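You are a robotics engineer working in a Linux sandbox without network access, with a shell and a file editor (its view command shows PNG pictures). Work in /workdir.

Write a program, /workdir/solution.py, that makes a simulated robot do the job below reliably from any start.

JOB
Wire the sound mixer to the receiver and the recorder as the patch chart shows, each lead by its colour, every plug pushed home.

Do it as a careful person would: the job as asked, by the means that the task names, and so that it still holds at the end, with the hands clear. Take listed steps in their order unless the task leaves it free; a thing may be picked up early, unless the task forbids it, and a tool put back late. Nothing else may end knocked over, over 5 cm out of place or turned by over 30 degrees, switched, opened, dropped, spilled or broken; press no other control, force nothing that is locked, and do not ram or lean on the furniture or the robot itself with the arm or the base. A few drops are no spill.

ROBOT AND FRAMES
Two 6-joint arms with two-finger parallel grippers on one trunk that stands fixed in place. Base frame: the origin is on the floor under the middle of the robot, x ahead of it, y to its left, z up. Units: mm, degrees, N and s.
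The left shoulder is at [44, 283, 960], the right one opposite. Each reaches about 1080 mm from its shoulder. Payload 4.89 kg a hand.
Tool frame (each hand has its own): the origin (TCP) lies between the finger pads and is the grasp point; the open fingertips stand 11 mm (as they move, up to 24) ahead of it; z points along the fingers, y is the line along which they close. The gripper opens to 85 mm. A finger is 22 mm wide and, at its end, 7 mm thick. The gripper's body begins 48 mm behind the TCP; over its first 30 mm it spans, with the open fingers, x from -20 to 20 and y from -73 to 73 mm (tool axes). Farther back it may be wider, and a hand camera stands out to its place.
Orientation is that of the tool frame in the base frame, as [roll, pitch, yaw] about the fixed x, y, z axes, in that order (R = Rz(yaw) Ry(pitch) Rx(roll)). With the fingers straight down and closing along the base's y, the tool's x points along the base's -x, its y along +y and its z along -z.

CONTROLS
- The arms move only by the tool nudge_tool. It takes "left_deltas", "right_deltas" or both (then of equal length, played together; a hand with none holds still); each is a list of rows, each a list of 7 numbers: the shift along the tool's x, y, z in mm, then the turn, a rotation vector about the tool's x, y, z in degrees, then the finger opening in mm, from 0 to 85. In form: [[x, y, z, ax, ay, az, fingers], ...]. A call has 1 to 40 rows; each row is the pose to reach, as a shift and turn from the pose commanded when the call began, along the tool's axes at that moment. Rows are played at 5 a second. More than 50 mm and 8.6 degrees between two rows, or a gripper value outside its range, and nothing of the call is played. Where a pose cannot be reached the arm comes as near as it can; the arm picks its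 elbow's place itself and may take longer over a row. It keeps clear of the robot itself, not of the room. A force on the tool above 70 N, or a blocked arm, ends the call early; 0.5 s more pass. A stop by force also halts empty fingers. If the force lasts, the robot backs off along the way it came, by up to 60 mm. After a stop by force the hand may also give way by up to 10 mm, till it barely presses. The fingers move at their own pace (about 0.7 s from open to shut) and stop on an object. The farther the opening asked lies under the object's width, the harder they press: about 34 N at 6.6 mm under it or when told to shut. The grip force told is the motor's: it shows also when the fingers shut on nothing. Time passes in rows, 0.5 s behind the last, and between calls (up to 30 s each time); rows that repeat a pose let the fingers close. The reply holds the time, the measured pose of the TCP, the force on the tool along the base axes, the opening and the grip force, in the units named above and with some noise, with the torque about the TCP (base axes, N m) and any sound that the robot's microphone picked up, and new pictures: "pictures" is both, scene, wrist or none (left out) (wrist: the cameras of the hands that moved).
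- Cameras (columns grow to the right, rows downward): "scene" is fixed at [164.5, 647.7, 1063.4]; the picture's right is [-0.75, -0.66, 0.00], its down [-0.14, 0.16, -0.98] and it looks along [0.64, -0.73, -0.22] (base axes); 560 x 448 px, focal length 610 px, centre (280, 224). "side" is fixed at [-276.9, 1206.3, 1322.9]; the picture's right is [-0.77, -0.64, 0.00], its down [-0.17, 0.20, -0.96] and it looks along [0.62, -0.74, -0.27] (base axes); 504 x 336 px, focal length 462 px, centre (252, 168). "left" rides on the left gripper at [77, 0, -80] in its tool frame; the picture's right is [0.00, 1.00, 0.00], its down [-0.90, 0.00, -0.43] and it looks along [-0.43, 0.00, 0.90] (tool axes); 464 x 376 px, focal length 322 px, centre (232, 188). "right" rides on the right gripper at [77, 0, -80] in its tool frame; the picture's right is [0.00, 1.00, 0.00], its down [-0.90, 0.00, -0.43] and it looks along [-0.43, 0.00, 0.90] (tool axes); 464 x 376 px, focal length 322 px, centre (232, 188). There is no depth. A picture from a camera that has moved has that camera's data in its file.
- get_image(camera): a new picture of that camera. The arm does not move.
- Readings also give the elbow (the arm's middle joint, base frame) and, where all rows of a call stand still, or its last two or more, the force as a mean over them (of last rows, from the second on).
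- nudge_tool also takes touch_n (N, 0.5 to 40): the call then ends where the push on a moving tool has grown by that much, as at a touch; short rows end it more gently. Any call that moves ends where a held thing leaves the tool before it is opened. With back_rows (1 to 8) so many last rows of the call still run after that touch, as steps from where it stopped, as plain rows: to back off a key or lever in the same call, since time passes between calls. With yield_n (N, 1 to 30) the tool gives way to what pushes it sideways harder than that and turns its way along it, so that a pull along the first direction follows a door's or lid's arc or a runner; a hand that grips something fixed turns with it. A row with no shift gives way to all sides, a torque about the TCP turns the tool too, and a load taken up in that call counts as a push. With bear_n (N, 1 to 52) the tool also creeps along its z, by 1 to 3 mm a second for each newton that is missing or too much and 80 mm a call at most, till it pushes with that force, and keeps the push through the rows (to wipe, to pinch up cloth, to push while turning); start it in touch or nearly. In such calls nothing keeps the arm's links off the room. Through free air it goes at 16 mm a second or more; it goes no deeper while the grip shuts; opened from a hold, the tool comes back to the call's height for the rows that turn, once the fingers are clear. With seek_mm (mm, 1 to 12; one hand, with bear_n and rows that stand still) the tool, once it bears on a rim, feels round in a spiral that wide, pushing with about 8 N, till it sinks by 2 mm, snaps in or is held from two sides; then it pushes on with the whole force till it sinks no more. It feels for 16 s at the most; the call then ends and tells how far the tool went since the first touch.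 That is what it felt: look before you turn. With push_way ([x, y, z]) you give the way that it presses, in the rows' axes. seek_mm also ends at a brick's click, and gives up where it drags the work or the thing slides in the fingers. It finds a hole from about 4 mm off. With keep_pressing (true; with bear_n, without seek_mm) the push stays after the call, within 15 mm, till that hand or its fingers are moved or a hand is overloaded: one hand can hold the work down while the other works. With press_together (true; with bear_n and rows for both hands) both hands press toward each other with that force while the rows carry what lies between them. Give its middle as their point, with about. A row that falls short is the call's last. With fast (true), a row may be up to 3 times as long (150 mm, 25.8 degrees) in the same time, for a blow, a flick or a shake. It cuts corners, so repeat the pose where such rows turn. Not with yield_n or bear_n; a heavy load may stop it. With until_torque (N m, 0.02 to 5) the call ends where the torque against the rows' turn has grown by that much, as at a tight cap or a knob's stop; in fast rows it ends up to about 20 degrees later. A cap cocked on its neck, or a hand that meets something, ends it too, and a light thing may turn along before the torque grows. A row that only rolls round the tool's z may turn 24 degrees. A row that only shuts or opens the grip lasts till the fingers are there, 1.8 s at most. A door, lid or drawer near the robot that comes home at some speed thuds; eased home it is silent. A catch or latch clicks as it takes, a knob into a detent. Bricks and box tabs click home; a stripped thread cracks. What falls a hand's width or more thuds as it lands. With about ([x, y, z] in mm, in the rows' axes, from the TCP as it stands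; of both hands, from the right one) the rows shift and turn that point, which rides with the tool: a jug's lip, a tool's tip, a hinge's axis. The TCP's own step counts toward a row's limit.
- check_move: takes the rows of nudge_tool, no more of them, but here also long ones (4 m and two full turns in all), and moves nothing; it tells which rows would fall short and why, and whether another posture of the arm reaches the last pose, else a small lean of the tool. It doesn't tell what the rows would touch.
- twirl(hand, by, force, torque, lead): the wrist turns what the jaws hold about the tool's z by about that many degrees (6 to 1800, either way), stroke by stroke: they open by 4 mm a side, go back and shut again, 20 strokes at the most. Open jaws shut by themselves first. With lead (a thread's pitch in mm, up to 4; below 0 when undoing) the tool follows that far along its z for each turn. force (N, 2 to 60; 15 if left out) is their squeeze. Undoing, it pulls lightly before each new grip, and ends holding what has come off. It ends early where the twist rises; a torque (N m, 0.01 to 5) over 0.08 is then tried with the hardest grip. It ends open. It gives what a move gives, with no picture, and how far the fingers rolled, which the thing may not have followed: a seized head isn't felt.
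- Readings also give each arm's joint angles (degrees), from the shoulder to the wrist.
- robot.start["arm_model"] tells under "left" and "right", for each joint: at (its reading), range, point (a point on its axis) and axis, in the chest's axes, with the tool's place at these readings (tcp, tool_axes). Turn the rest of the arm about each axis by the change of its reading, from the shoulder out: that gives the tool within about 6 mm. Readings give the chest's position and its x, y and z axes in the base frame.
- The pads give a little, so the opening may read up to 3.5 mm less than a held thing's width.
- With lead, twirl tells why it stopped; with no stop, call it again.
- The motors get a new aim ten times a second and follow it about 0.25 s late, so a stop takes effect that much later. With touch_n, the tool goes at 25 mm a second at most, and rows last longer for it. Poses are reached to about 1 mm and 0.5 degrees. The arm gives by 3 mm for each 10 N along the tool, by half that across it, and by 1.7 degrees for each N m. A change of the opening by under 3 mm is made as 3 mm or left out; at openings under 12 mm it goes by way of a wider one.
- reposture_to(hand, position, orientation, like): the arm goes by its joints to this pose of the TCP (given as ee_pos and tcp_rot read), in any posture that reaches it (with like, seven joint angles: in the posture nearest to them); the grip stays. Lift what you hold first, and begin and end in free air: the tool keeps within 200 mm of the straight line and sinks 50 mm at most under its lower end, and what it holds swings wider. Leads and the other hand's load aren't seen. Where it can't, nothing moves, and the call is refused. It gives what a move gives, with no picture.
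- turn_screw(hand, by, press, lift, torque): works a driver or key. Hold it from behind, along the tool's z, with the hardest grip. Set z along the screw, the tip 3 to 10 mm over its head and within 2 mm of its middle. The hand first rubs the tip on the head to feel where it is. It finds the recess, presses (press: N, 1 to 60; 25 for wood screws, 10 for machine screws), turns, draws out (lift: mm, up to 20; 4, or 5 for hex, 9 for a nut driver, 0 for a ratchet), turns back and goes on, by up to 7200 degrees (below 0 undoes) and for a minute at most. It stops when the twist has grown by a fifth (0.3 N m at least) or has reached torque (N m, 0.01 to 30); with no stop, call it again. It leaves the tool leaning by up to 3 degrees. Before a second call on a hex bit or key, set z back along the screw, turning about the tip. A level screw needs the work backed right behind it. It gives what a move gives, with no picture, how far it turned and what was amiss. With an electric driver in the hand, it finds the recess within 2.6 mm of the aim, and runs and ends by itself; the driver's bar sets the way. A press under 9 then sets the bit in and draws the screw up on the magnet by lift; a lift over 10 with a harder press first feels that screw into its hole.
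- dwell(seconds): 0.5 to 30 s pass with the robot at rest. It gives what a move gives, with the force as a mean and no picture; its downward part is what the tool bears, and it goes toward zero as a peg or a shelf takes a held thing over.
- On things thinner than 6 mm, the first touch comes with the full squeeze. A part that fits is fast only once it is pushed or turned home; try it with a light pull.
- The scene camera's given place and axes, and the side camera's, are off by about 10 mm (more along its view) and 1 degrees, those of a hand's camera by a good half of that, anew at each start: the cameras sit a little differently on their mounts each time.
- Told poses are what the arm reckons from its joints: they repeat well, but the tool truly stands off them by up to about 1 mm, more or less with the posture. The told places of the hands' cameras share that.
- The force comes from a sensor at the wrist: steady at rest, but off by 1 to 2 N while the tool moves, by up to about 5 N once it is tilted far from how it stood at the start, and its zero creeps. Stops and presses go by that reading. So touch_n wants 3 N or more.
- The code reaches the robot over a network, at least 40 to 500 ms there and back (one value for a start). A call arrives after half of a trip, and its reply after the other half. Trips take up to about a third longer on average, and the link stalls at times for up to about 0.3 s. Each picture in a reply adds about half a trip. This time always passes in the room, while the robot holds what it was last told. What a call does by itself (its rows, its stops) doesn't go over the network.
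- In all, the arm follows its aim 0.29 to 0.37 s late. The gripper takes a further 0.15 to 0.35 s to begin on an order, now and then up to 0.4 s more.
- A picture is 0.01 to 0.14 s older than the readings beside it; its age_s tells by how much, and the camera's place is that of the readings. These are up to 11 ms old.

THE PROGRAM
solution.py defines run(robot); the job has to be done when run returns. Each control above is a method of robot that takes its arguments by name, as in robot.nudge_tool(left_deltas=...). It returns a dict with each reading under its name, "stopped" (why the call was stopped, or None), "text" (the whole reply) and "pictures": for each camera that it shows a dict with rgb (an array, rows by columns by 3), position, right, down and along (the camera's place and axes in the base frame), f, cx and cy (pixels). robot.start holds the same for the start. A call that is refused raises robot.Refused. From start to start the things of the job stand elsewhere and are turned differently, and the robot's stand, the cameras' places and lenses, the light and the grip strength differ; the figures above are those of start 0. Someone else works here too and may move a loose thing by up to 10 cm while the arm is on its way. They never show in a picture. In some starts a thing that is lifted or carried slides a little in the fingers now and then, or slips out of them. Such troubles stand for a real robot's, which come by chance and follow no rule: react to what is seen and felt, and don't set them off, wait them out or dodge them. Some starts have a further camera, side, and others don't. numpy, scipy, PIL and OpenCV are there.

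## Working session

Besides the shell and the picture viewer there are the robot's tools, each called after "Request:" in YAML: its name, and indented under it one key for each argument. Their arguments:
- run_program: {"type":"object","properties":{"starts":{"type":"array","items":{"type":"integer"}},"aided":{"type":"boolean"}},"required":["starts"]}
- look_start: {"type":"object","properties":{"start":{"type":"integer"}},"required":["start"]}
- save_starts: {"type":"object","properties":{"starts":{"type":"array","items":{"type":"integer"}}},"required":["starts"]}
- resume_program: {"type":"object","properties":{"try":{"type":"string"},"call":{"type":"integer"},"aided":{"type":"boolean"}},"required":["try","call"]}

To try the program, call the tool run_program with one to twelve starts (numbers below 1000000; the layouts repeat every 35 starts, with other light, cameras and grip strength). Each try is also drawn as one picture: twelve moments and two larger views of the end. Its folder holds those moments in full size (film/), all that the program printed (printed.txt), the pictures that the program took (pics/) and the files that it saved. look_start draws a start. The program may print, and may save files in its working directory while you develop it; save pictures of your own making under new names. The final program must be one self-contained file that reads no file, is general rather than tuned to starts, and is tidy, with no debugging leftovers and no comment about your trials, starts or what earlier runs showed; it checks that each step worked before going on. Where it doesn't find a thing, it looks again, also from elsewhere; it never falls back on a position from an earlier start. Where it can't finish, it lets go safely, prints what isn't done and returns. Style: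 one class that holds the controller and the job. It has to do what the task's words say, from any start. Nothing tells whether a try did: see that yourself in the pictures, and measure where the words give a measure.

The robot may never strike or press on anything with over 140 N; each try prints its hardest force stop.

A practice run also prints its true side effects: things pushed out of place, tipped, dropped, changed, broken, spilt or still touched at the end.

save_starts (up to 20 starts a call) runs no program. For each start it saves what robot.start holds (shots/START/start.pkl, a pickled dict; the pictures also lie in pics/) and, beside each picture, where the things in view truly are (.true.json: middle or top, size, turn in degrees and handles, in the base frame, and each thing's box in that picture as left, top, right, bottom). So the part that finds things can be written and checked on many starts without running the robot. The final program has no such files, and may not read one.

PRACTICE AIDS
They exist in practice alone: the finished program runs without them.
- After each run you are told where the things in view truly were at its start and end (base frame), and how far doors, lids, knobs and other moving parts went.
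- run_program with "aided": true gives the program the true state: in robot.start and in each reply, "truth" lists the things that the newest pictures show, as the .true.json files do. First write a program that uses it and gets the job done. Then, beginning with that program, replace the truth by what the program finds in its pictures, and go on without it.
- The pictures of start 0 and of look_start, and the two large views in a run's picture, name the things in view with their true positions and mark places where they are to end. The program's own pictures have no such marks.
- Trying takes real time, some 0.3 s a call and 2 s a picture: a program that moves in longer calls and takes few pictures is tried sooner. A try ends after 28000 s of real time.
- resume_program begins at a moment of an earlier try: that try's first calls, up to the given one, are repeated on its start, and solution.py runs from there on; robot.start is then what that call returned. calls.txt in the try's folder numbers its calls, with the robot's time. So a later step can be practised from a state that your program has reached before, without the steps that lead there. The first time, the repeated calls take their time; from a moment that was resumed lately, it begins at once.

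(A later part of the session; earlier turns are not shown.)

```bash
cd /workdir && cat dev/p4_ctl.py | sed -n 520,1000p
```

```text
                         and np.linalg.norm(plug.place[:2] - place[:2]) < 120), None)
            if plug is None:
                self.survey([end])
                if end not in self.loose or np.abs(wrap(self.loose[end] - place)).max() < 12:
                    break
                continue
            self.loose[end] = plug.place
            grip = self.plan_grip(plug.place, socket)
            if np.abs(wrap(plug.place - place)).max() < 30 and (grip is None or grip.hand == hand):
                return grip and self.size_up(grip, surroundings(view, layers, plug, plugs), end)
        return None

    def size_up(self, grip, around, end):
        """A close look's outcome: the best ways in for the fingers, and whether other leads block even those."""
        place = grip.place
        pose, _ = self.grip_pose(place, grip.roll, grip.tilt)
        costs = {(entry, opening): clutter(around, entry, opening / 2 + 8) + 10 * (opening < self.GRIP_OPENING)
                 + 20 * (entry != 0) + 15 * (entry > 0) + 0.3 * abs(entry) for entry, opening in self.ENTRIES
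                 if self.clearance(pose + np.r_[entry * heading(place[3]), 0, 0, 0], opening) > 0.5}
        covered = clutter(around, 0, BARREL_RADIUS) > 25
        self.note('pick', end, place, grip, [round(clutter(around, 0, BARREL_RADIUS)), round(min(costs.values())), round(clutter(around, 30, PIN_RADIUS + 1))])
        return SimpleNamespace(place=place, grip=grip, entries=sorted(costs, key=costs.get)[:3],
                               blocked=min(costs.values()) > (90 if covered else 250),
                               pin_covered=clutter(around, 30, PIN_RADIUS + 1) > 12)

    def pick(self, sight):
        """Takes the plug of a close look off the table. It gives the hold, or None."""
        if sight is None:
            return None
        grip, way = sight.grip, heading(sight.place[3])
        hand = grip.hand
        self.hidden.clear()
        pose, _ = self.grip_pose(sight.place, grip.roll, grip.tilt)
        for entry, opening in sight.entries:
            rise = self.land(hand, pose + np.r_[entry * way, 0, 0, 0], opening)
            self.note('landed', entry, opening, rise)
            if rise < 5.5:
                break
        else:
            self.release(hand)
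            return None
        if opening < 18 and self.clearance(self.pose(hand), 32) > 1 and grip.roll == 0:
            self.set_fingers(hand, 32.0)
        if entry:
            self.set_fingers(hand, self.GRIP_OPENING)
        self.move(hand, pose + np.r_[max(rise + 0.5 - 4.0 * abs(np.sin(np.radians(grip.roll))), -1) * UP, 0, 0, 0], step=10)
        hold = self.close_on(hand, sight.place)
        if hold is None:
            self.release(hand)
            return None
        hold.direct = grip.direct
        if sight.pin_covered:
            self.back_up(hand, 24, 2 * UP)
        self.back_up(hand, 16, 15 * UP - 60 * tool_axes(pose[3:])[:, 2])
        return hold

    def back_up(self, hand, length, lift):
        """Lifts a held plug, and where there is room takes it backward, which draws its pin from under other cords."""
        pose = self.pose(hand)
        back = pose - np.r_[length * heading(pose[3]), 0, 0, 0]
        self.carry(hand, (back if self.clearance(back, 16) > 1.5 else pose) + np.r_[lift, 0, 0, 0])

    def land(self, hand, pose, opening):
        """Lowers the fingers to a pose until they touch, and tells how far above it they stopped."""
        back = np.r_[-tool_axes(pose[3:])[:, 2], 0, 0, 0]
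        if np.abs(wrap(self.pose(hand) - pose)).max() < 60:
            self.shift(hand, 25 * back[:3])
            self.opening[hand] = opening
            self.move(hand, pose + 35 * back)
        elif not self.travel(hand, pose + 75 * back, opening):
            return np.inf
        if self.move(hand, pose + 9 * back, touch_n=5):
            self.move(hand, pose - 3 * back, step=1.5, touch_n=3.5)
        return self.pose(hand)[2] - pose[2]

    def close_on(self, hand, place):
        """Shuts the fingers on a plug at this place. It gives the hold, which is sure if the plug sits well; or None."""
        self.set_fingers(hand, 0.0)
        view, pose = self.view(hand), self.pose(hand)
        middle = (place[:3] - pose[:3]) @ tool_axes(pose[3:]) * [1, 0, 1]
        hold = SimpleNamespace(hand=hand, middle=middle, roll=pose[4], tilt=pose[5], taken_at=place)
        slide = boot_slide(view, *self.held_axis(hold), 9)
        self.note('closed', slide, hold)
        hold.sure = slide is not None
        if hold.sure:
            hold.middle = middle + slide * heading(pose[3]) @ tool_axes(pose[3:])
        return hold if self.holding(hand) else None

    def held_axis(self, hold):
        """The held plug's middle and the way it points."""
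        pose = self.pose(hold.hand)
        axes = tool_axes(pose[3:])
        return pose[:3] + axes @ hold.middle, axes @ tool_axes((0, 0, hold.tilt))[0]

    def holding(self, hand):
        return 12.0 < self.state[hand + '_grip_width'] < 15.5

    def check_hold(self, hold, view):
        """True if the plug still sits in the fingers as it did when they shut."""
        slide = boot_slide(view, *self.held_axis(hold), 6)
        self.note('hold', slide)
        return self.holding(hold.hand) and slide is not None and abs(slide) < 1.5

    def reach_toward(self, grip, place, target):
        """The place nearest to the target, on the way to it, at which this grip can lay a plug down."""
        for share in np.arange(1.0, 0.0, -0.05):
            spot = place + share * np.r_[target[:3] - place[:3], wrap(target[3] - place[3])]
            pose, _ = self.grip_pose(np.r_[spot[:2], target[2], spot[3]], grip.roll, grip.tilt)
            if (min(self.spare_reach(grip.hand, pose + np.r_[lift * UP, 0, 0, 0]) for lift in (0, 60)) > 15
                    and self.clearance(pose, self.GRIP_OPENING) > 1):
                return np.r_[spot[:2], target[2], spot[3]]
        return place

    def lay_down(self, hold, place):
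        """Lowers what the hand holds onto the table at this place. False if the plug was lost on the way."""
        hand = hold.hand
        if self.state[hand + '_grip_width'] > 2:
            pose = self.holding_pose(hold, place[:3], place[3], hold.roll)
            fingers = tool_axes(pose[3:])[:, 2]
            if not self.carry(hand, pose - np.r_[60 * fingers, 0, 0, 0]):
                pose[:2] = self.pose(hand)[:2]
            if self.state[hand + '_grip_width'] > 2 and self.move(hand, pose - np.r_[15 * fingers, 0, 0, 0], touch_n=8):
                self.move(hand, pose + np.r_[1 * UP, 0, 0, 0], step=3, touch_n=6)
        return self.holding(hand)

    def release(self, hand):
        """Opens the fingers and draws them back."""
        self.set_fingers(hand, self.GRIP_OPENING)
        pose = self.pose(hand)
        self.shift(hand, -35 * tool_axes(pose[3:])[:, 2] - 3 * heading(pose[3]))

    # ------------------------------------------------------------------------ plugging in

    def holding_pose(self, hold, point, yaw, roll, extra_tilt=0.0):
        """The pose that brings the held plug's middle to a point, level and pointing at this yaw."""
        angles = (yaw, roll, hold.tilt + extra_tilt)
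        return np.r_[point - tool_axes(angles) @ hold.middle, angles]

    def insert(self, hold, socket):
        """Carries the held plug to its socket and pushes it in. False if it is still in the hand, or lost."""
        hand, name = hold.hand, socket[0]
        mouth = self.mouth(socket, hand)
        roll = self.socket_roll(hand, socket, hold.tilt) or 0
        stand_off = mouth[:3] - 85 * heading(mouth[3]) + 85 * UP
        if not self.carry(hand, self.holding_pose(hold, stand_off, mouth[3], roll / 2, max(0.0, 40 - hold.tilt))):
            return False
        view = self.view(hand)
        if not (self.check_hold(hold, view) and self.follow_box(name, hand, view)):
            return False
        mouth = self.mouth(socket, hand)
        way = heading(mouth[3])

        def at(depth, lift=0.0, aside=0.0):
            tip = mouth[:3] + depth * way + lift * UP + aside * heading(mouth[3] + 90.0)
            return self.holding_pose(hold, tip - PIN_END * way, mouth[3], roll)

        self.move(hand, at(-25, 25))
        self.move(hand, at(-14), touch_n=8)
        for lift, aside in ((0, 0), (2.2, 0), (-2.2, 0), (0, 2.2), (0, -2.2), (4.4, 0), (-4.4, 0)):
            self.move(hand, at(-7, lift, aside))
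            free_force = self.state[hand + '_wrist_force'] @ way
            if not self.check_hold(hold, self.view(hand)):
                break
            self.move(hand, at(13, lift, aside), step=2, touch_n=15)
            self.note('entered', (self.pose(hand) - at(0))[:3] @ way)
            if (self.pose(hand) - at(0))[:3] @ way < 5:
                continue
            if not self.push_home(hand, socket):
                self.shift(hand, -6 * way, step=1.5)
                self.note('pull', self.state[hand + '_wrist_force'] @ way - free_force)
                if self.state[hand + '_wrist_force'] @ way - free_force < 1.5:
                    break
            self.filled.add(socket)
            self.loose.pop(socket, None)
            self.release(hand)
            return True
        self.move(hand, at(-30), step=10)
        self.move(hand, at(-40, 40))
        return False

    def push_home(self, hand, socket):
        """Pushes the held plug straight on into its socket, harder where it sticks. True if it snapped home."""
        way = heading(self.mouth(socket)[3])
        for force in (27, 40):
            start = self.pose(hand)
            self.shift(hand, 50 * way, step=2, touch_n=force)
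            self.note('pushed', 'snap' in self.state['text'], (self.pose(hand) - start)[:3] @ way)
            if 'snap' in self.state['text']:
                self.snapped.add(socket)
                return True
        return False

    def inspect(self, name):
        """{socket: how far its plug stands out} for a box's filled sockets: infinite if empty, None if hidden."""
        gaps = dict.fromkeys(socket for socket in self.filled if socket[0] == name)
        for distance, roll, tilt in ((250, 0, 28), (230, 15, 22), (230, -15, 22), (280, 0, 40)):
            unseen = [socket for socket, gap in gaps.items() if gap is None]
            if not unseen:
                break
            middle = np.mean([self.mouth(socket)[:3] for socket in unseen], axis=0)
            hand, view = self.look(middle, distance, (self.boxes[name][2], roll, tilt), aim=18)
            if view is None or not self.follow_box(name, hand, view):
                continue
            nuts = find_nuts(view, self.boxes[name][2], self.table_z(hand) + SOCKET_HEIGHT)
            for socket in unseen:
                mouth = self.mouth(socket, hand)
                slide = boot_slide(view, mouth[:3] - (BARREL_END + 12) * heading(mouth[3]), heading(mouth[3]), 18)
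                if slide is not None:
                    gaps[socket] = 12 - slide
                elif any(nut.quality > 0.76 and np.linalg.norm(nut.point - mouth[:3]) < 4 for nut in nuts):
                    gaps[socket] = np.inf
        self.note('gaps', gaps)
        return gaps

    def reseat(self, socket, gap):
        """Grips a plug that stands out of its socket by this much and pushes it home."""
        choices = [(hand, roll, tilt) for tilt in (0, 10, 20, 30, 40) for hand in self.calibrated
                   for roll in [self.socket_roll(hand, socket, tilt)] if roll is not None]
        hand, roll, tilt = min(choices, key=lambda choice: abs(choice[1]) + choice[2])
        mouth = self.mouth(socket, hand)
        place = mouth - np.r_[(BARREL_END + gap) * heading(mouth[3]), 0]
        angles = (mouth[3], roll, tilt)
        fingers = tool_axes(angles)[:, 2]
        pose = np.r_[place[:3] - 2 * heading(mouth[3]) - 18 * fingers, angles]
        if self.travel(hand, pose - np.r_[45 * fingers, 0, 0, 0], self.GRIP_OPENING):
            if self.move(hand, pose, step=5, touch_n=10) and self.close_on(hand, place):
                self.push_home(hand, socket)
            self.release(hand)

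    # ------------------------------------------------------------------------ the job

    def left_of(self, socket):
        return self.on_bench(self.mouth(socket))[1]

    def side_of(self, socket):
        """1 if this socket's lead runs to the left of the mixer, -1 if to the right."""
        return np.sign(self.left_of(CHART[self.colour_of[socket]][1]))

    def resting_place(self, socket, left, lane=None):
        """A place in its lead's lane, or in this one, for a socket's plug, pointing away from the lead's other end."""
        points_left = self.side_of(socket) * (-1 if socket[0] == 'mixer' else 1)
        point = self.bench_point(lane or self.lanes[self.colour_of[socket]], left, BARREL_RADIUS)
        return np.r_[point, self.bench_yaw + 90.0 * points_left]

    def share_lanes(self):
        """Gives each lead a strip of the table, clear of its edge, in the order in which the outer plugs lie."""
        def ahead(colour):
            return [-110, *(self.on_bench(self.loose[end])[0] for end in CHART[colour] if end in self.loose)][-1]

        for side in (-1, 1):
            colours = sorted((c for c, (inner, _) in CHART.items() if self.side_of(inner) == side), key=ahead, reverse=True)
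            self.lanes.update(zip(colours, -78 + 18 * (len(colours) - 1) - 36 * np.arange(len(colours))))

    def has_room(self, outer):
        """True if a hand reaches far enough to this lead's side to lay the lead out there."""
        pose, _ = self.grip_pose(self.resting_place(outer, self.side_of(outer) * (CORD_LENGTH + 20)), 0, 0)
        return any(self.spare_reach(hand, pose) > 15 for hand in self.hands)

    def relay(self, end, target):
        """Takes one end of a lead to a place, or as near it as reach allows. It gives the hand that still holds it there."""
        for _ in range(3):
            sight = self.close_up(end, end)
            if sight is None or sight.blocked:
                break
            if hold := self.pick(sight):
                self.loose[end] = self.reach_toward(hold, sight.place, target)
                if self.lay_down(hold, self.loose[end]):
                    return hold.hand
                self.release(hold.hand)
        return None

    def clear_edge(self):
        """Brings back the plugs that lie on the table's very edge, before a pull on their cords tips them over it."""
        for end, place in list(self.loose.items()):
            ahead, left = self.on_bench(place)
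            target = self.resting_place(end, left + 15 * np.sin(np.radians(place[3] - self.bench_yaw)), 40 - TABLE_DEPTH)
            if ahead < 15 - TABLE_DEPTH and (hand := self.relay(end, target)):
                self.release(hand)

    def draw(self, inner, outer):
        """Pulls a lead along its lane until its inner plug lies before the mixer. It gives the hand that holds it."""
        target = self.resting_place(outer, self.left_of(inner) / 2 + self.side_of(outer) * (CORD_LENGTH + 70))
        hand = self.relay(outer, target)
        if hand and inner in self.loose:
            lead = self.loose[inner][:3] - self.loose[outer][:3]
            self.loose[inner][:3] = self.loose[outer][:3] + (CORD_LENGTH - 2 * BOOT_END) * unit(lead)
        return hand

    def spread(self):
        """Draws each lead to its own side. Where one drags another back, the two hands pull them apart."""
        drawn = {hand: {} for hand in HANDS}
        for colour in self.lanes:
            inner, outer = CHART[colour]
            hand = self.filled.isdisjoint(CHART[colour]) and self.draw(inner, outer)
            if hand:
                drawn[hand][outer] = self.on_bench(self.loose[outer])[1]
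                self.busy = {hand}
                for other in self.free_hands():
                    self.draw_again(drawn[other])
                self.busy = set()
                self.hidden.clear()
                self.release(hand)

    def draw_again(self, lefts):
        """Draws those leads once more whose outer plugs no longer lie as far out as they were laid."""
        self.survey(list(lefts))
        for outer, left in lefts.items():
            if outer in self.loose and self.side_of(outer) * (left - self.on_bench(self.loose[outer])[1]) > 35:
                self.note('again', outer)
                if hand := self.draw(*CHART[self.colour_of[outer]]):
                    self.release(hand)

    def lift_out(self, inner, outer):
        """Lifts a lead clear of the others by a free plug and trails it in from its own side. It gives the hold."""
        hold = self.pick(self.close_up(outer, inner)) or self.pick(self.close_up(inner, inner))
        if hold is None:
            return None
        hand, side = hold.hand, self.side_of(outer)
        lane = np.clip(self.lanes[self.colour_of[inner]], -150, -80)

        def hanging(left, height=self.HANGING_HEIGHT):
            return self.holding_pose(hold, self.bench_point(lane + 50, left, height), self.bench_yaw, 0, 40 - hold.tilt)

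        lefts = [left for left in side * np.arange(-100.0, CORD_LENGTH + 140, 20) + self.left_of(inner) / 2
                 if self.spare_reach(hand, hanging(left)) > 20]
        middle = np.mean([self.on_bench(self.loose[end])[1] for end in (inner, outer) if end in self.loose])
        self.note('lift', inner, middle, lefts[-1:])
        if lefts and self.carry(hand, hanging(min(lefts, key=lambda left: abs(left - middle)))):
            if self.move(hand, hanging(lefts[-1]), step=20) and self.move(hand, hanging(self.left_of(inner) + side * 90, 170), step=20):
                self.loose[outer] = self.resting_place(outer, lefts[-1] - side * 90)
        hold.taken_at = self.resting_place(inner, self.left_of(inner))
        return hold

    def take_cord(self, socket, anchor):
        """Grips the cord that comes from the anchor socket at a free spot far along it. It gives the hand and that length."""
        colour, middle = self.colour_of[socket], (self.left_of(socket) + self.left_of(anchor)) / 2
        yaw = self.bench_yaw + 25 * (self.tries[socket] % 3 - 1)
        hand, view = self.look(self.bench_point(-95, middle), 330, (yaw, 0, -10), aim=17)
        if view is None:
            return None, 0.0
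        z, mouth = self.table_z(hand) + BARREL_RADIUS, self.mouth(anchor, hand)
        layers = plug_layers(view, z)
        root = on_level(view, project(view, mouth[:3] - 45 * heading(mouth[3])), z)
        spots = [SimpleNamespace(colour=colour, place=place, length=CORD_STEP * index)
                 for index, place in enumerate(trace_cord(view, layers, colour, np.r_[root, mouth[3] + 180]))]
        self.note('traced', socket, len(spots))
        spots = [spot for spot in spots if spot.length > 85 and 12 - TABLE_DEPTH < self.on_bench(spot.place)[0] < -60]
        for spot in sorted(spots, key=lambda spot: 2 * clutter(surroundings(view, layers, spot, []), 0, 17) - spot.length):
            grip = self.plan_grip(spot.place, socket) or self.plan_grip(spot.place + [0, 0, 0, 180], socket)
            if grip and abs(grip.roll) <= 5 and grip.tilt <= 20:
                self.hidden.clear()
                pose, _ = self.grip_pose(grip.place, grip.roll, grip.tilt)
                if self.land(grip.hand, pose, self.GRIP_OPENING) < 12:
                    self.shift(grip.hand, 1.5 * UP)
                    self.note('cord', spot, self.pose(grip.hand)[2] - pose[2])
                    if 1.5 < self.set_fingers(grip.hand, 0.0) < 10:
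                        return grip.hand, spot.length
                self.release(grip.hand)
                break
        return None, 0.0

    def fetch(self, socket, anchor):
        """Pulls a plug that cannot be gripped into the open by its cord, whose other end is in the anchor socket."""
        hand, length = self.take_cord(socket, anchor)
        if hand is None:
            return
        side, radius, tail = np.sign(self.left_of(socket) - self.left_of(anchor)), 0.8 * length, CORD_LENGTH + 70 - length

        def swing(out, height):
            point = self.bench_point(-95, self.left_of(anchor) + side * out, height + FINGERTIP)
            return self.move(hand, np.r_[point, self.pose(hand)[3:]], touch_n=4.5)

        back = np.interp(length, [100, 260], [0.8 * radius, 0])
        rise = min(tail - 20, radius)
        out = np.sqrt(radius ** 2 - rise ** 2)
        if self.shift(hand, 45 * UP, touch_n=4.5) and swing(-back, SOCKET_HEIGHT + np.sqrt(radius ** 2 - back ** 2)):
            swing(out, SOCKET_HEIGHT + rise)
        swing(max(out - 0.5 * rise, 0.5 * radius), 14)
        self.release(hand)
        self.loose.pop(socket, None)

    def connect(self, socket):
        """Takes the plug for this socket and puts it in, or at least where it can be taken better."""
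        inner, outer = CHART[self.colour_of[socket]]
        other = inner if socket == outer else outer
        sight = self.close_up(socket, socket)
        self.tries[socket] += 1
        if socket == inner and not self.filled & {inner, outer} and self.has_room(outer) and (
                sight is None or sight.blocked or self.tries[socket] % 3 == 0
                or self.side_of(inner) * (self.left_of(inner) - self.on_bench(sight.place)[1]) > 170):
            hold = self.lift_out(inner, outer)
            self.tries[socket] += 2 * (hold is None)
        elif other in self.filled and (sight is None or self.tries[socket] == 7):
            self.fetch(socket, other)
            self.tries[socket] += 1
            return
        elif sight is None or sight.blocked and self.tries[socket] < 3:
            self.tries[socket] += 2
            return
        else:
            hold = self.pick(sight)
        if hold and not (hold.direct and hold.sure and self.insert(hold, socket)):
            place = hold.taken_at
            if not (hold.direct and hold.sure) or self.tries[socket] > 1:
                far = socket == outer and hold.direct and self.has_room(outer)
                left = self.left_of(inner) + self.side_of(outer) * (CORD_LENGTH - 50) if far else self.left_of(socket)
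                place = self.reach_toward(hold, place, self.resting_place(socket, left))
            self.lay_down(hold, place)
            self.release(hold.hand)
            self.loose[socket] = place

    def wire(self, sockets):
        """Fills those of these sockets that are empty, in their order, but putting off the troublesome ones."""
        while missing := [socket for socket in sockets if socket not in self.filled and self.tries[socket] < 9]:
            self.connect(min(missing, key=lambda socket: self.tries[socket] // 3))

    def verify(self):
        """Looks at every plug put in and pushes home those that stand out. It gives the sockets found right."""
        right = set()
        for name in self.boxes:
            for socket, gap in self.inspect(name).items():
                if gap is None:
                    gap = 0.0 if socket in self.snapped else 4.0
                if gap < 2.2:
                    right.add(socket)
                    continue
                self.snapped.discard(socket)
                if np.isfinite(gap):
                    self.reseat(socket, gap)
                else:
                    self.filled.remove(socket)
        return right

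    def patch(self):
        """Wires the leads in an order in which no cord comes to lie on a plug that still waits."""
        def inner_first(leads):
            return sorted((inner for inner, _ in leads), key=lambda s: (self.side_of(s), -self.side_of(s) * self.left_of(s)))

        def outer_first(leads):
            return sorted((outer for _, outer in leads), key=lambda s: (-self.side_of(s), abs(self.left_of(s))))

        self.survey(list(self.colour_of))
        self.share_lanes()
        self.clear_edge()
        self.wire([socket for socket, place in self.loose.items() if place[2] > self.table_z() + BOX_HEIGHT])
        cramped = [ends for ends in CHART.values() if not self.has_room(ends[1])]
        self.wire(outer_first(cramped))
        self.wire(inner_first(cramped))
        self.spread()
        for _ in range(3):
            self.tries = dict.fromkeys(self.tries, 0)
            self.wire(inner_first(CHART.values()))
            self.wire(outer_first(CHART.values()))
            self.done = self.verify()
            if len(self.done) == len(self.colour_of):
                break

    def run(self):
        try:
            self.find_boxes()
            self.learn_labels()
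            self.patch()
        except (LookupError, self.robot.Refused) as trouble:
            print(f'Stopped: {trouble}.')
        for hand in HANDS:
            if self.opening[hand] == 0:
                self.shift(hand, (self.table_z() + FINGERTIP - self.pose(hand)[2]) * UP, touch_n=5)
                self.release(hand)
        for hand in HANDS:
            self.park(hand)
        for (name, label), colour in self.colour_of.items():
            if (name, label) not in self.done:
                print(f'Not done: the {colour} plug is not known to be home in {label} of the {name}.')


def run(robot):
    Patcher(robot).run()
```

```bash
cd /workdir && cat dev/p1_head.py dev/p3_plugs.py; cat dev/build.sh dev/buildres.sh dev/reswrap.py dev/devwrap.py
```

```text
"""Wires the sound mixer to the receiver and the recorder as the patch chart shows.

Units are mm, degrees and N. A hand's pose is [x, y, z, yaw, roll, tilt]: at zero angles the
fingers point down and a held plug points along +x; roll turns the hand about that plug and
tilt leans it back toward the cord. A plug's place is [x, y, z, yaw] of its barrel's middle.
A box's place is [x, y, yaw] of the middle of its front, yaw pointing into the box.
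"""
from itertools import product
from types import SimpleNamespace

import cv2
import numpy as np
from scipy import ndimage
from scipy.optimize import least_squares
from scipy.spatial.transform import Rotation

# The patch chart: each lead's colour, with its socket on the mixer and its other socket.
CHART = {
    'red': (('mixer', 'IN 2'), ('receiver', 'HOST')),
    'yellow': (('mixer', 'IN 3'), ('receiver', 'GUEST')),
    'green': (('mixer', 'IN 1'), ('receiver', 'BOOM')),
    'white': (('mixer', 'OUT L'), ('recorder', 'LEFT')),
    'blue': (('mixer', 'OUT R'), ('recorder', 'RIGHT')),
}
# How far each socket lies to the left of the middle of its box.
SOCKETS = {
    'mixer': {'IN 1': 100, 'IN 2': 50, 'IN 3': 0, 'OUT L': -50, 'OUT R': -100},
    'receiver': {'HOST': 50, 'GUEST': 0, 'BOOM': -50},
    'recorder': {'LEFT': 30, 'RIGHT': -30},
}
BOX_WIDTH = {'mixer': 270, 'receiver': 170, 'recorder': 140}
BOX_DEPTH, BOX_HEIGHT, SOCKET_HEIGHT = 120, 70, 40
KNOB_DEPTH, KNOB_RADIUS, KNOB_HEIGHT = 36, 8, 81
USUAL_TABLE_Z = 740.0
# How much table there is in front of the boxes.
TABLE_DEPTH = 218.0

# A plug, along its axis from the barrel's middle: black boot, coloured barrel, bare pin.
BOOT_END, BARREL_END, PIN_END = -25.0, 15.0, 45.0
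BARREL_RADIUS, PIN_RADIUS, CORD_LENGTH, CORD_STEP = 6.7, 3.0, 400.0, 8.0
HUES = {'red': 0, 'yellow': 52, 'green': 135, 'blue': 220}

FINGERTIP = 24.2
UP = np.array([0.0, 0.0, 1.0])
HANDS = ('left', 'right')
# Changes of [yaw, roll, tilt] that may bring a view within reach, the slightest first.
VIEW_CHANGES = sorted(product((0, 25, -25, 50, -50, 90, -90, 135, -135, 180), (0, 10, -10, 20, -20, 30, -30), (0, 10, 20, 30, 40)),
                      key=lambda change: np.abs(change) @ [0.4, 1.0, 0.8])


# ---------------------------------------------------------------------------- geometry

def heading(yaw):
    """The level unit vector(s) at this yaw."""
    yaw = np.radians(yaw)
    return np.stack([np.cos(yaw), np.sin(yaw), np.zeros_like(yaw)], -1)


def bearing(vector):
    return np.degrees(np.arctan2(vector[..., 1], vector[..., 0]))


def wrap(angle):
    return (angle + 180.0) % 360.0 - 180.0


def unit(vector):
    return vector / np.linalg.norm(vector, axis=-1, keepdims=True)


def ramp(value, low, high):
    return np.clip((value - low) / (high - low), 0.0, 1.0)


def tool_axes(angles):
    """The tool's axes, as columns, for [yaw, roll, tilt]."""
    yaw, roll, tilt = angles
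    return Rotation.from_euler('ZXY', [yaw, roll, 180.0 - tilt], degrees=True).as_matrix()


def climb(score, start, steps, shrink=(1, 0.5, 0.25, 0.12)):
    """A pattern search for the best of score(), which rates many rows of parameters at once."""
    moves = np.stack(np.meshgrid(*[(0, -s, s) if s else (0,) for s in steps]), -1).reshape(-1, len(steps))
    best = np.array(start, float)
    for scale in shrink:
        for _ in range(8):
            trials = best + scale * moves
            scores = score(trials)
            best = trials[scores.argmax()]
            if scores.argmax() == 0:
                break
    return best, float(scores.max())


# ---------------------------------------------------------------------------- pictures

def make_view(picture, mount=np.zeros(6)):
    """A picture with its camera's pose, corrected by the mounting error [shift, turn]."""
    left, _, right = np.linalg.svd(np.array([picture['right'], picture['down'], picture['along']]).T)
    axes = left @ right
    return SimpleNamespace(
        rgb=picture['rgb'], f=picture['f'], centre=np.array([picture['cx'], picture['cy']]),
        eye=picture['position'] + axes @ mount[:3],
        axes=axes @ Rotation.from_rotvec(mount[3:], degrees=True).as_matrix())


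def project(view, points):
    local = (points - view.eye) @ view.axes
    return local[..., :2] / np.maximum(local[..., 2:], 1.0) * view.f + view.centre


def on_level(view, pixels, z):
    """Where the rays through these pixels meet the level z."""
    flat = (pixels - view.centre) / view.f
    rays = np.concatenate([flat, np.ones_like(flat[..., :1])], -1) @ view.axes.T
    return view.eye + rays * (z - view.eye[2]) / np.minimum(rays[..., 2:], -0.05)


def in_picture(view, points, margin=0):
    pixels = project(view, points)
    return np.all((pixels >= margin) & (pixels < np.array(view.rgb.shape[1::-1]) - margin), axis=-1)


def in_sight(view, points):
    """True for points that a hand's camera shows and that its open fingers do not hide."""
    flat = (project(view, points) - view.centre) / view.f
    return in_picture(view, points) & ((np.abs(flat[..., 0]) < 0.32) | (flat[..., 1] < 0.13))


def sample(view, image, points):
    """The image's values where a 2-D array of points shows; zero outside the picture."""
    pixels = project(view, points).astype(np.float32)
    return cv2.remap(image, pixels[..., 0], pixels[..., 1], cv2.INTER_LINEAR)


def peaks(image, size, least):
    """Pixels (column, row) of the image's local maxima, the highest first."""
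    rows, columns = np.nonzero((image == ndimage.maximum_filter(image, size)) & (image > least))
    return np.stack([columns, rows], -1)[np.argsort(-image[rows, columns])].astype(float)


def correlation(values, pattern):
    values = values - values.mean(-1, keepdims=True)
    return values @ unit(pattern - pattern.mean()) / (np.linalg.norm(values, axis=-1) + 20.0)


def grey(view):
    return view.rgb.astype(np.float32).mean(2)


def balanced_rgb(view):
    """The picture with its pale surroundings made neutral."""
    rgb = view.rgb.astype(np.float32) + 1.0
    top, bottom = rgb.max(2), rgb.min(2)
    pale = (bottom > 0.65 * top) & (top > np.percentile(top, 50))
    if pale.sum() > 500:
        rgb /= np.median(rgb[pale] / top[pale][:, None], axis=0)
    return rgb


def balanced_hsv(view):
    return cv2.split(cv2.cvtColor(balanced_rgb(view), cv2.COLOR_RGB2HSV))


def colour_maps(view):
    """For each of the four bright lead colours, how well each pixel shows it (0 to 1)."""
    hue, saturation, value = balanced_hsv(view)
    vivid = ramp(saturation, 0.25, 0.55) * ramp(value, 25, 50)
    return {colour: (vivid * ramp(np.abs(wrap(hue - middle)), *((15, 8) if colour == 'yellow' else (35, 20)))
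                     ).astype(np.float32) for colour, middle in HUES.items()}


# ---------------------------------------------------------------------------- plugs

def plug_pattern():
    """Named sets of points on and round a plug's outline: [along, across, bulge].

    Seen aslant, a round end bulges along the axis; the third number tells how far and which way.
    The points alternate between the plug's two sides.
    """
    def strip(along, across, bulge=0.0):
        return [(s, side * t, bulge) for s in along for t in across for side in (-1, 1)]

    barrel, pin = np.arange(-10.0, 13.0, 3.0), np.arange(24.0, 42.0, 2.5)
    return {name: np.array(points) for name, points in {
        'barrel': strip(barrel, (2.0,)) + strip((-12.0,), (1.0, 3.0)),
        'barrel_rim': strip(barrel, (5.5,)),
        'beside_barrel': strip(barrel, (8.0,)),
        'barrel_front': strip((13.8,), (1.0, 2.0, 3.0, 4.0), 6.0),
        'past_barrel': strip((16.2,), (1.0, 2.0, 3.0, 4.0), 6.0),
        'boot': strip((-23.8, -22.5, -21.0), (0.5, 1.5)) + strip((-19.0, -17.0), (1.0, 2.5), -2.0),
        'beside_boot': strip((-24.0, -22.0, -20.0), (5.0,), -3.0),
        'past_boot': strip((-26.3, -28.0), (0.4, 1.0), -2.0),
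        'behind': strip((-32.0, -36.0, -40.0), (4.5,)),
        'pin_rim': strip(pin, (2.2,)),
        'beside_pin': strip(pin, (4.5,)),
        'tip': strip((43.7,), (0.4, 1.2), 1.0),
        'past_tip': strip((46.5,), (0.4, 1.2), 1.0),
    }.items()}


PLUG_PARTS = plug_pattern()
PLUG_POINTS = np.vstack(list(PLUG_PARTS.values()))
PLUG_SPLITS = np.cumsum([len(points) for points in PLUG_PARTS.values()])[:-1]


def pixels_per_mm(view, z):
    return view.f / np.linalg.norm(on_level(view, view.centre, z) - view.eye)


def plug_layers(view, z):
    """The maps that plugs and cords at the level z are told by."""
    def disc(radius):
        size = 2 * int(np.clip(radius * pixels_per_mm(view, z), 2, 30)) + 1
        return cv2.getStructuringElement(cv2.MORPH_ELLIPSE, (size, size))

    layers = colour_maps(view)
    value = cv2.GaussianBlur(view.rgb.max(2).astype(np.float32), (0, 0), 0.6) + 4.0
    around = cv2.morphologyEx(value, cv2.MORPH_CLOSE, disc(9))
    ridges = value / cv2.morphologyEx(value, cv2.MORPH_OPEN, disc(4))
    coloured = np.max(list(layers.values()), axis=0)
    pale = (1 - coloured) * ramp(value / np.percentile(value, 80), 0.3, 0.5)
    layers.update(white=ramp(value / around, 0.5, 0.85) * pale, coloured=coloured, light=np.log(value),
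                  black=ramp(value / around, 0.6, 0.25) * (1 - coloured),
                  white_cord=ramp(ridges, 1.04, 1.14) * ramp(balanced_hsv(view)[1], 0.25, 0.12) * pale,
                  chroma=np.log(np.ptp(cv2.GaussianBlur(view.rgb, (0, 0), 0.6), axis=2) + 10.0))
    return {name: layer.astype(np.float32) for name, layer in layers.items()}


def plug_cues(view, layers, colour, middles, ways):
    """How well each part of plugs with these middles and axes shows in the picture (about 0 to 1)."""
    rays = unit(middles - view.eye)
    across = unit(np.cross(ways, rays))
    slant = np.abs(np.sum(ways * rays, -1))
    slant = np.minimum(slant / np.sqrt(1 - slant ** 2), 1.5)
    along = PLUG_POINTS[:, 0] + PLUG_POINTS[:, 2] * slant[:, None]
    points = middles[:, None] + along[..., None] * ways[:, None] + PLUG_POINTS[:, 1, None] * across[:, None]
    seen = {name: dict(zip(PLUG_PARTS, np.split(sample(view, layers[name], points), PLUG_SPLITS, axis=1)))
            for name in (colour, 'light', 'chroma', 'coloured')}

    def step(layer, high, low, full):
        return np.tanh((seen[layer][high] - seen[layer][low]) / full)

    def both_sides(values):
        return np.sqrt(np.maximum(values.reshape(len(values), -1, 2).mean(1), 0.03).prod(1))

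    def over_boot(part):
        return np.tanh((seen['light'][part] - seen['light']['boot'].mean(1, keepdims=True)) / 0.9)

    rim = step('light', 'beside_pin', 'pin_rim', 0.3)
    cues = SimpleNamespace(
        barrel=seen[colour]['barrel'].mean(1),
        boot=both_sides(over_boot('beside_boot')),
        tail=over_boot('past_boot').mean(1),
        pin=np.maximum(both_sides(rim), both_sides(-rim)) * (1 - seen['coloured']['pin_rim'].mean(1)) ** 0.5,
        tip=np.abs(step('light', 'past_tip', 'tip', 0.3).mean(1)))
    if colour == 'white':
        cues.sides = both_sides(np.abs(step('light', 'barrel_rim', 'beside_barrel', 0.12)))
        cues.front = step('light', 'barrel_front', 'past_barrel', 0.25).mean(1)
        cues.barrel = cues.barrel * (1.03 - both_sides(seen['coloured']['behind']))
    else:
        cues.sides = both_sides(step('chroma', 'barrel_rim', 'beside_barrel', 0.7))
        cues.front = step('chroma', 'barrel_front', 'past_barrel', 0.7).mean(1)
        cues.reversed = np.maximum(seen[colour]['pin_rim'].mean(1) - seen[colour]['past_boot'].mean(1), 0.0)
    return cues


def lying_match(view, layers, colour, middles, ways):
    """How well whole plugs with these middles and axes fit the picture (about 0 to 1)."""
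    cues = plug_cues(view, layers, colour, middles, ways)
    boot = np.maximum(0.6 * cues.boot + 0.4 * cues.tail, 0.0)
    pin = 0.75 * cues.pin + 0.25 * cues.tip
    outline = np.maximum(0.65 * cues.sides + 0.35 * cues.front, 0.0)
    if colour == 'white':
        return cues.barrel * boot ** 0.5 * (0.7 * outline + 0.3 * pin)
    return (0.5 + 0.5 * cues.barrel) * (0.55 * outline + 0.25 * boot + 0.2 * pin) - 0.2 * cues.reversed


def find_plugs(view, z, colours, where):
    """Plugs of these colours with their axes level at z, among the points that where() allows."""
    scale, layers = pixels_per_mm(view, z), plug_layers(view, z)
    turns = np.arange(0.0, 360.0, 10.0)
    found = []
    for colour in colours:
        def match(places):
            return lying_match(view, layers, colour, places[:, :3], heading(places[:, 3]))

        if colour == 'white':
            marks, offset = cv2.GaussianBlur(layers['black'], (0, 0), 2 * scale), 20.0
        else:
            strength = layers[colour] * np.exp(layers['chroma'])
            marks, offset = cv2.GaussianBlur(strength, (0, 0), 5 * scale) / 60.0, 0.0
        seeds = on_level(view, peaks(marks, 2 * int(5 * scale) + 1, 0.3), z)
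        for seed in seeds[where(seeds) & in_sight(view, seeds)][:40]:
            places = np.vstack([np.c_[seed + (offset + slide) * heading(turns), turns] for slide in (-5, 0, 5)])
            scores = match(places)
            first = places[scores.argmax()]
            others = np.abs(wrap(places[:, 3] - first[3])) > 25
            for start in (first, places[others][scores[others].argmax()], first + [0, 0, 0, 180]) if scores.max() > 0.2 else []:
                place, quality = climb(match, start, (1.6, 1.6, 0, 4))
                axis = place[:3] + np.outer([BOOT_END, -35, 0, PIN_END], heading(place[3]))
                if quality > 0.35:
                    found.append(SimpleNamespace(colour=colour, place=np.r_[place[:3], wrap(place[3])], quality=quality,
                                                 boot=axis[0], whole=in_sight(view, axis).all()))
    plugs = []
    for plug in sorted(found, key=lambda plug: (plug.colour == 'white', -plug.quality)):
        if all(np.linalg.norm(plug.boot - other.boot) > 9 and np.linalg.norm(plug.place[:2] - other.place[:2])
               > (18 if plug.colour == other.colour else 9) for other in plugs):
            plugs.append(plug)
    return sorted((plug for plug in plugs if plug.whole), key=lambda plug: -plug.quality), layers


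def surroundings(view, layers, plug, plugs):
    """What else lies on and beside a plug: a grid of [along, across] in mm, with cords as 1 and plugs as 10."""
    along, across = np.mgrid[-70:70.1, -25:25.1]
    place = plug.place
    points = place[:3] + along[..., None] * heading(place[3]) + across[..., None] * heading(place[3] + 90.0)
    cords = {colour: sample(view, layers[colour], points) for colour in HUES}
    cords['white'] = sample(view, layers['white_cord'], points)
    own = np.abs(across) < np.where(np.abs(along + 2) < 20, BARREL_RADIUS + 2, PIN_RADIUS + 2)
    cords[plug.colour] *= ~own
    cords['white'] *= ~own | (np.abs(along) < 12)
    things = np.max(list(cords.values()), axis=0)
    for other in plugs:
        if other is not plug:
            local = (points - other.place[:3]) @ heading(other.place[3] + np.array([0.0, 90.0])).T
            radius = np.where(local[..., 0] < BARREL_END, BARREL_RADIUS, PIN_RADIUS)
            things[(local[..., 0] > BOOT_END + 5) & (local[..., 0] < PIN_END) & (np.abs(local[..., 1]) < radius)] = 10.0
    return SimpleNamespace(along=along, across=np.abs(across), things=things)


def clutter(around, entry, width):
    """How much lies in a strip of this half-width about the plug's axis, a finger wide at this spot along it."""
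    return around.things[(np.abs(around.along - entry) < 13) & (around.across < width)].sum()


def trace_cord(view, layers, colour, start):
    """Places [x, y, z, yaw] a step apart along the cord of this colour from a place on it, as far as it shows."""
    image = cv2.GaussianBlur(layers[colour if colour in HUES else 'white_cord'], (0, 0), 1.0)
    turns, bends = np.mgrid[-42:43:6.0, -30:31:10.0].reshape(2, -1)
    reach = np.arange(2.0, 32.1, 2.0)
    arcs = np.cumsum(2.0 * heading(turns[:, None] + bends[:, None] * (reach - CORD_STEP / 2) / CORD_STEP), axis=1)
    places = [start]
    while len(places) < (CORD_LENGTH - 30) / CORD_STEP:
        points = places[-1][:3] + arcs @ Rotation.from_euler('z', places[-1][3], degrees=True).as_matrix().T
        scores = np.average(sample(view, image, points), 1, 45 - reach) - 0.001 * (np.abs(turns) + np.abs(bends))
        best = scores.argmax()
        if scores[best] < 0.15:
            break
        places.append(np.r_[points[best, reach == CORD_STEP][0], wrap(places[-1][3] + turns[best] + bends[best] / 2)])
    return places


def boot_slide(view, middle, way, reach):
    """How far along its axis a plug lies ahead of where it is thought to be, by its black boot; None if unseen."""
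    along = np.arange(-29.0, -11.9, 0.25)
    radius = np.interp(along, [-25.1, -25, -15, -12], [2.3, 2.7, 4.5, BARREL_RADIUS])
    pattern = ramp(np.abs(along + 20.6), 4.3, 5.3)
    across = unit(np.cross(way, view.eye - middle))
    slides, asides = np.mgrid[-reach:reach + 0.1:0.2, -2:2.1:1.0].reshape(2, -1)
    ridge = middle + along[:, None] * way + radius[:, None] * np.cross(across, way)
    light = sample(view, np.log(view.rgb.max(2) + np.float32(4)),
                   ridge + (slides[:, None] * way + asides[:, None] * across)[:, None])
    scores = correlation(100 * light, pattern)
    best = scores.argmax()
    contrast = light[best, pattern == 1].mean() - light[best, pattern == 0].mean()
    return float(slides[best]) if scores[best] > 0.72 and contrast > 0.25 and abs(slides[best]) < reach - 0.3 else None
cd /workdir; cat dev/p1_head.py dev/p2_nuts.py dev/p3_plugs.py dev/p4_ctl.py > dev/sol.py; cat dev/sol.py dev/devwrap.py > solution.py; python3 -m py_compile solution.py
cd /workdir; bash dev/build.sh; echo "_RES = ('$1', $2)" >> solution.py; cat dev/reswrap.py >> solution.py; python3 -m py_compile solution.py

def run(robot):
    RUN, CALL = _RES
    old = _pk.load(open(f'/workdir/runs/{RUN}/pics.pkl', 'rb'))
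    pic = [p for p in old['pics'] if p['call'] <= CALL][-1]
    now = dict(robot.start)
    class R:
        start = _pk.load(open(f'/workdir/shots/{RUN.split("start")[1]}/start.pkl', 'rb'))
        Refused = robot.Refused
        nudge_tool = staticmethod(robot.nudge_tool)
    d = Dev(R)
    d.state.update(now)
    d.opening = {h: min(85., now[h + '_grip_width']) for h in HANDS}
    d.labels, d.mount, d.boxes, d.filled = old['labels'], old['mount'], pic['boxes'], set(pic['filled'])
    d.snapped = set(d.filled)
    d.calibrated = {p['hand'] for p in old['pics'] if 'close_up' in p['who']}
    for h in d.calibrated: d.table[h] = [p['table'] for p in old['pics'] if p['hand'] == h][-1]
    d.bench_yaw = float(np.median([b[2] for b in d.boxes.values()]))
    d.lanes = dict(blue=-60, white=-96, green=-42, red=-78, yellow=-114)
    d.find_boxes = d.learn_labels = d.share_lanes = d.clear_edge = d.spread = lambda: None
    sv = d.survey; first = [1]
    d.survey = lambda w: first.pop() if first else sv(w)
    try:
        d.run()
    except Exception:
        _tb.print_exc(file=d.f); print(_tb.format_exc()[-400:])
    finally:
        d.note('END filled', len(d.filled), 'tries', {k: v for k, v in d.tries.items() if v > 1}, 'real', round(_time.time() - d.t0))
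        _pk.dump(dict(pics=d.pics, labels=d.labels, mount=d.mount), open('pics.pkl', 'wb'))


import pickle as _pk, traceback as _tb, time as _time
np.set_printoptions(precision=1, suppress=True, linewidth=250, floatmode='maxprec')
class Dev(Patcher):
    def __init__(self, robot):
        self.f = open('log.txt', 'w'); self.pics = []; self.calls = 0; self.t0 = _time.time()
        super().__init__(robot)
    def note(self, *w):
        print('#', *w, file=self.f, flush=True)
    def play(self, hand, rows, **o):
        r = super().play(hand, rows, **o); self.calls += 1
        import inspect
        who = '<'.join(f.function for f in inspect.stack(0)[1:5] if f.function not in ('move', 'play', 'picture', 'shift', 'fly', 'run'))
        extra = [l[:110] for l in r['text'].split('\n') if not l.startswith(('left_', 'right_', 'time', 'chest', 'left joints', 'right joints', 'stopped in', 'stops so far', 'picture')) and l.strip()]
        st = r['stopped'] and ('TOUCH' if 'as much as was asked' in r['stopped'] else 'STOP ' + r['stopped'][:150])
        tag = ''
        if o.get('pictures'):
            p = dict(r['pictures'][hand]); p['position'] = self.pose(hand)[:3] + tool_axes(self.pose(hand)[3:]) @ self.camera_at[hand]; p['png'] = cv2.imencode('.png', p.pop('rgb'))[1]
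            self.pics.append(dict(call=self.calls, who=who, hand=hand, pic=p, pose=self.pose(hand), width=r[hand + '_grip_width'], truth=r.get('truth'),
                                  mount=self.mount[hand].copy(), boxes={k: v.copy() for k, v in self.boxes.items()}, filled=set(self.filled), table=self.table_z(hand), hold=getattr(self, 'dev_hold', None)))
            tag = f'PIC{len(self.pics) - 1}'
        print(self.calls, r['time'], hand[0], who, self.pose(hand), 'F', np.array(r[hand + '_wrist_force']), 'w', r[hand + '_grip_width'], st or '', tag, extra or '', file=self.f, flush=True)
        return r
    def held_axis(self, hold):
        self.pics[-1]['hold'] = dict(vars(hold))
        return super().held_axis(hold)
def run(robot):
    d = Dev(robot)
    try:
        d.run()
    except Exception:
        _tb.print_exc(file=d.f); print(_tb.format_exc()[-400:])
    finally:
        d.note('END filled', len(d.filled), 'tries', {k: v for k, v in d.tries.items() if v > 1}, 'real', round(_time.time() - d.t0))
        _pk.dump(dict(pics=d.pics, labels=d.labels, mount=d.mount), open('pics.pkl', 'wb'))
```

Request:
resume_program:
  try: "019_start78"
  call: 815

```text
start 78: the program ran to its end; ended at 1909 s after 6 calls; force stops 0; side effects: patch green lead is still touched; picture: runs/020_start78/film.png
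truly, at the start (base frame, mm): red jack lead middle [736.0, 33.0, 743.0]; red jack plug middle [723.0, 266.0, 747.0], turned 3.0 degrees; red jack plug middle [745.0, -200.0, 747.0], turned 13.0 degrees; yellow jack lead middle [707.0, 9.0, 745.0]; yellow jack plug middle [691.0, 240.0, 747.0], turned 2.0 degrees; yellow jack plug middle [773.0, -210.0, 747.0], turned -62.0 degrees; green jack lead middle [827.0, 34.0, 745.0]; green jack plug middle [826.0, 267.0, 747.0], turned 0.0 degrees; green jack plug middle [814.0, -198.0, 747.0], turned -179.0 degrees; white jack lead middle [713.0, -110.0, 744.0]; white jack plug middle [773.0, 114.0, 747.0], turned -30.0 degrees; white jack plug middle [683.0, -341.0, 747.0], turned -4.0 degrees; blue jack lead middle [810.0, -137.0, 744.0]; blue jack plug middle [805.0, 95.0, 747.0], turned -38.0 degrees; blue jack plug middle [810.0, -369.0, 747.0], turned 0.0 degrees; sound recorder middle [916.0, -270.0, 780.0], turned -89.0 degrees
truly, at the end (base frame, mm): red jack lead middle [739.0, 144.0, 769.0]; red jack plug middle [856.0, 260.0, 780.0], turned -89.0 degrees; red jack plug middle [851.0, 37.0, 798.0], turned -25.0 degrees; yellow jack lead middle [737.0, 95.0, 766.0]; yellow jack plug middle [856.0, 210.0, 780.0], turned -89.0 degrees; yellow jack plug middle [845.0, -13.0, 798.0], turned 32.0 degrees; green jack lead middle [815.0, 69.0, 859.0]; green jack plug middle [852.0, 88.0, 799.0], turned -156.0 degrees; green jack plug middle [839.0, 39.0, 761.0], turned -72.0 degrees; white jack lead middle [733.0, -158.0, 768.0]; white jack plug middle [856.0, -239.0, 780.0], turned -64.0 degrees; white jack plug middle [847.0, -63.0, 798.0], turned -5.0 degrees; blue jack lead middle [743.0, -123.0, 782.0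]; blue jack plug middle [784.0, -5.0, 810.0], turned 180.0 degrees; blue jack plug middle [846.0, -113.0, 798.0], turned 45.0 degrees; microphone receiver middle [921.0, 210.0, 780.0], turned -90.0 degrees
[765.1, 120.5, 780.3] [-0.1, -1.5, 0.4] 21.9 None
[765.3, 120.8, 815.3] [0.7, -2.3, -0.5] 21.9 None
[765.3, 120.8, 854.7] [0.7, -1.9, -0.4] 21.9 None
[765.3, 121.0, 854.9] [-0.3, -2.9, -0.8] 85.2 None
[763.9, 117.8, 888.7] [0.5, -9.3, -12.4] 83.6 None
[764.0, 120.0, 919.3] [0.2, -6.4, -11.6] 83.6 None
```

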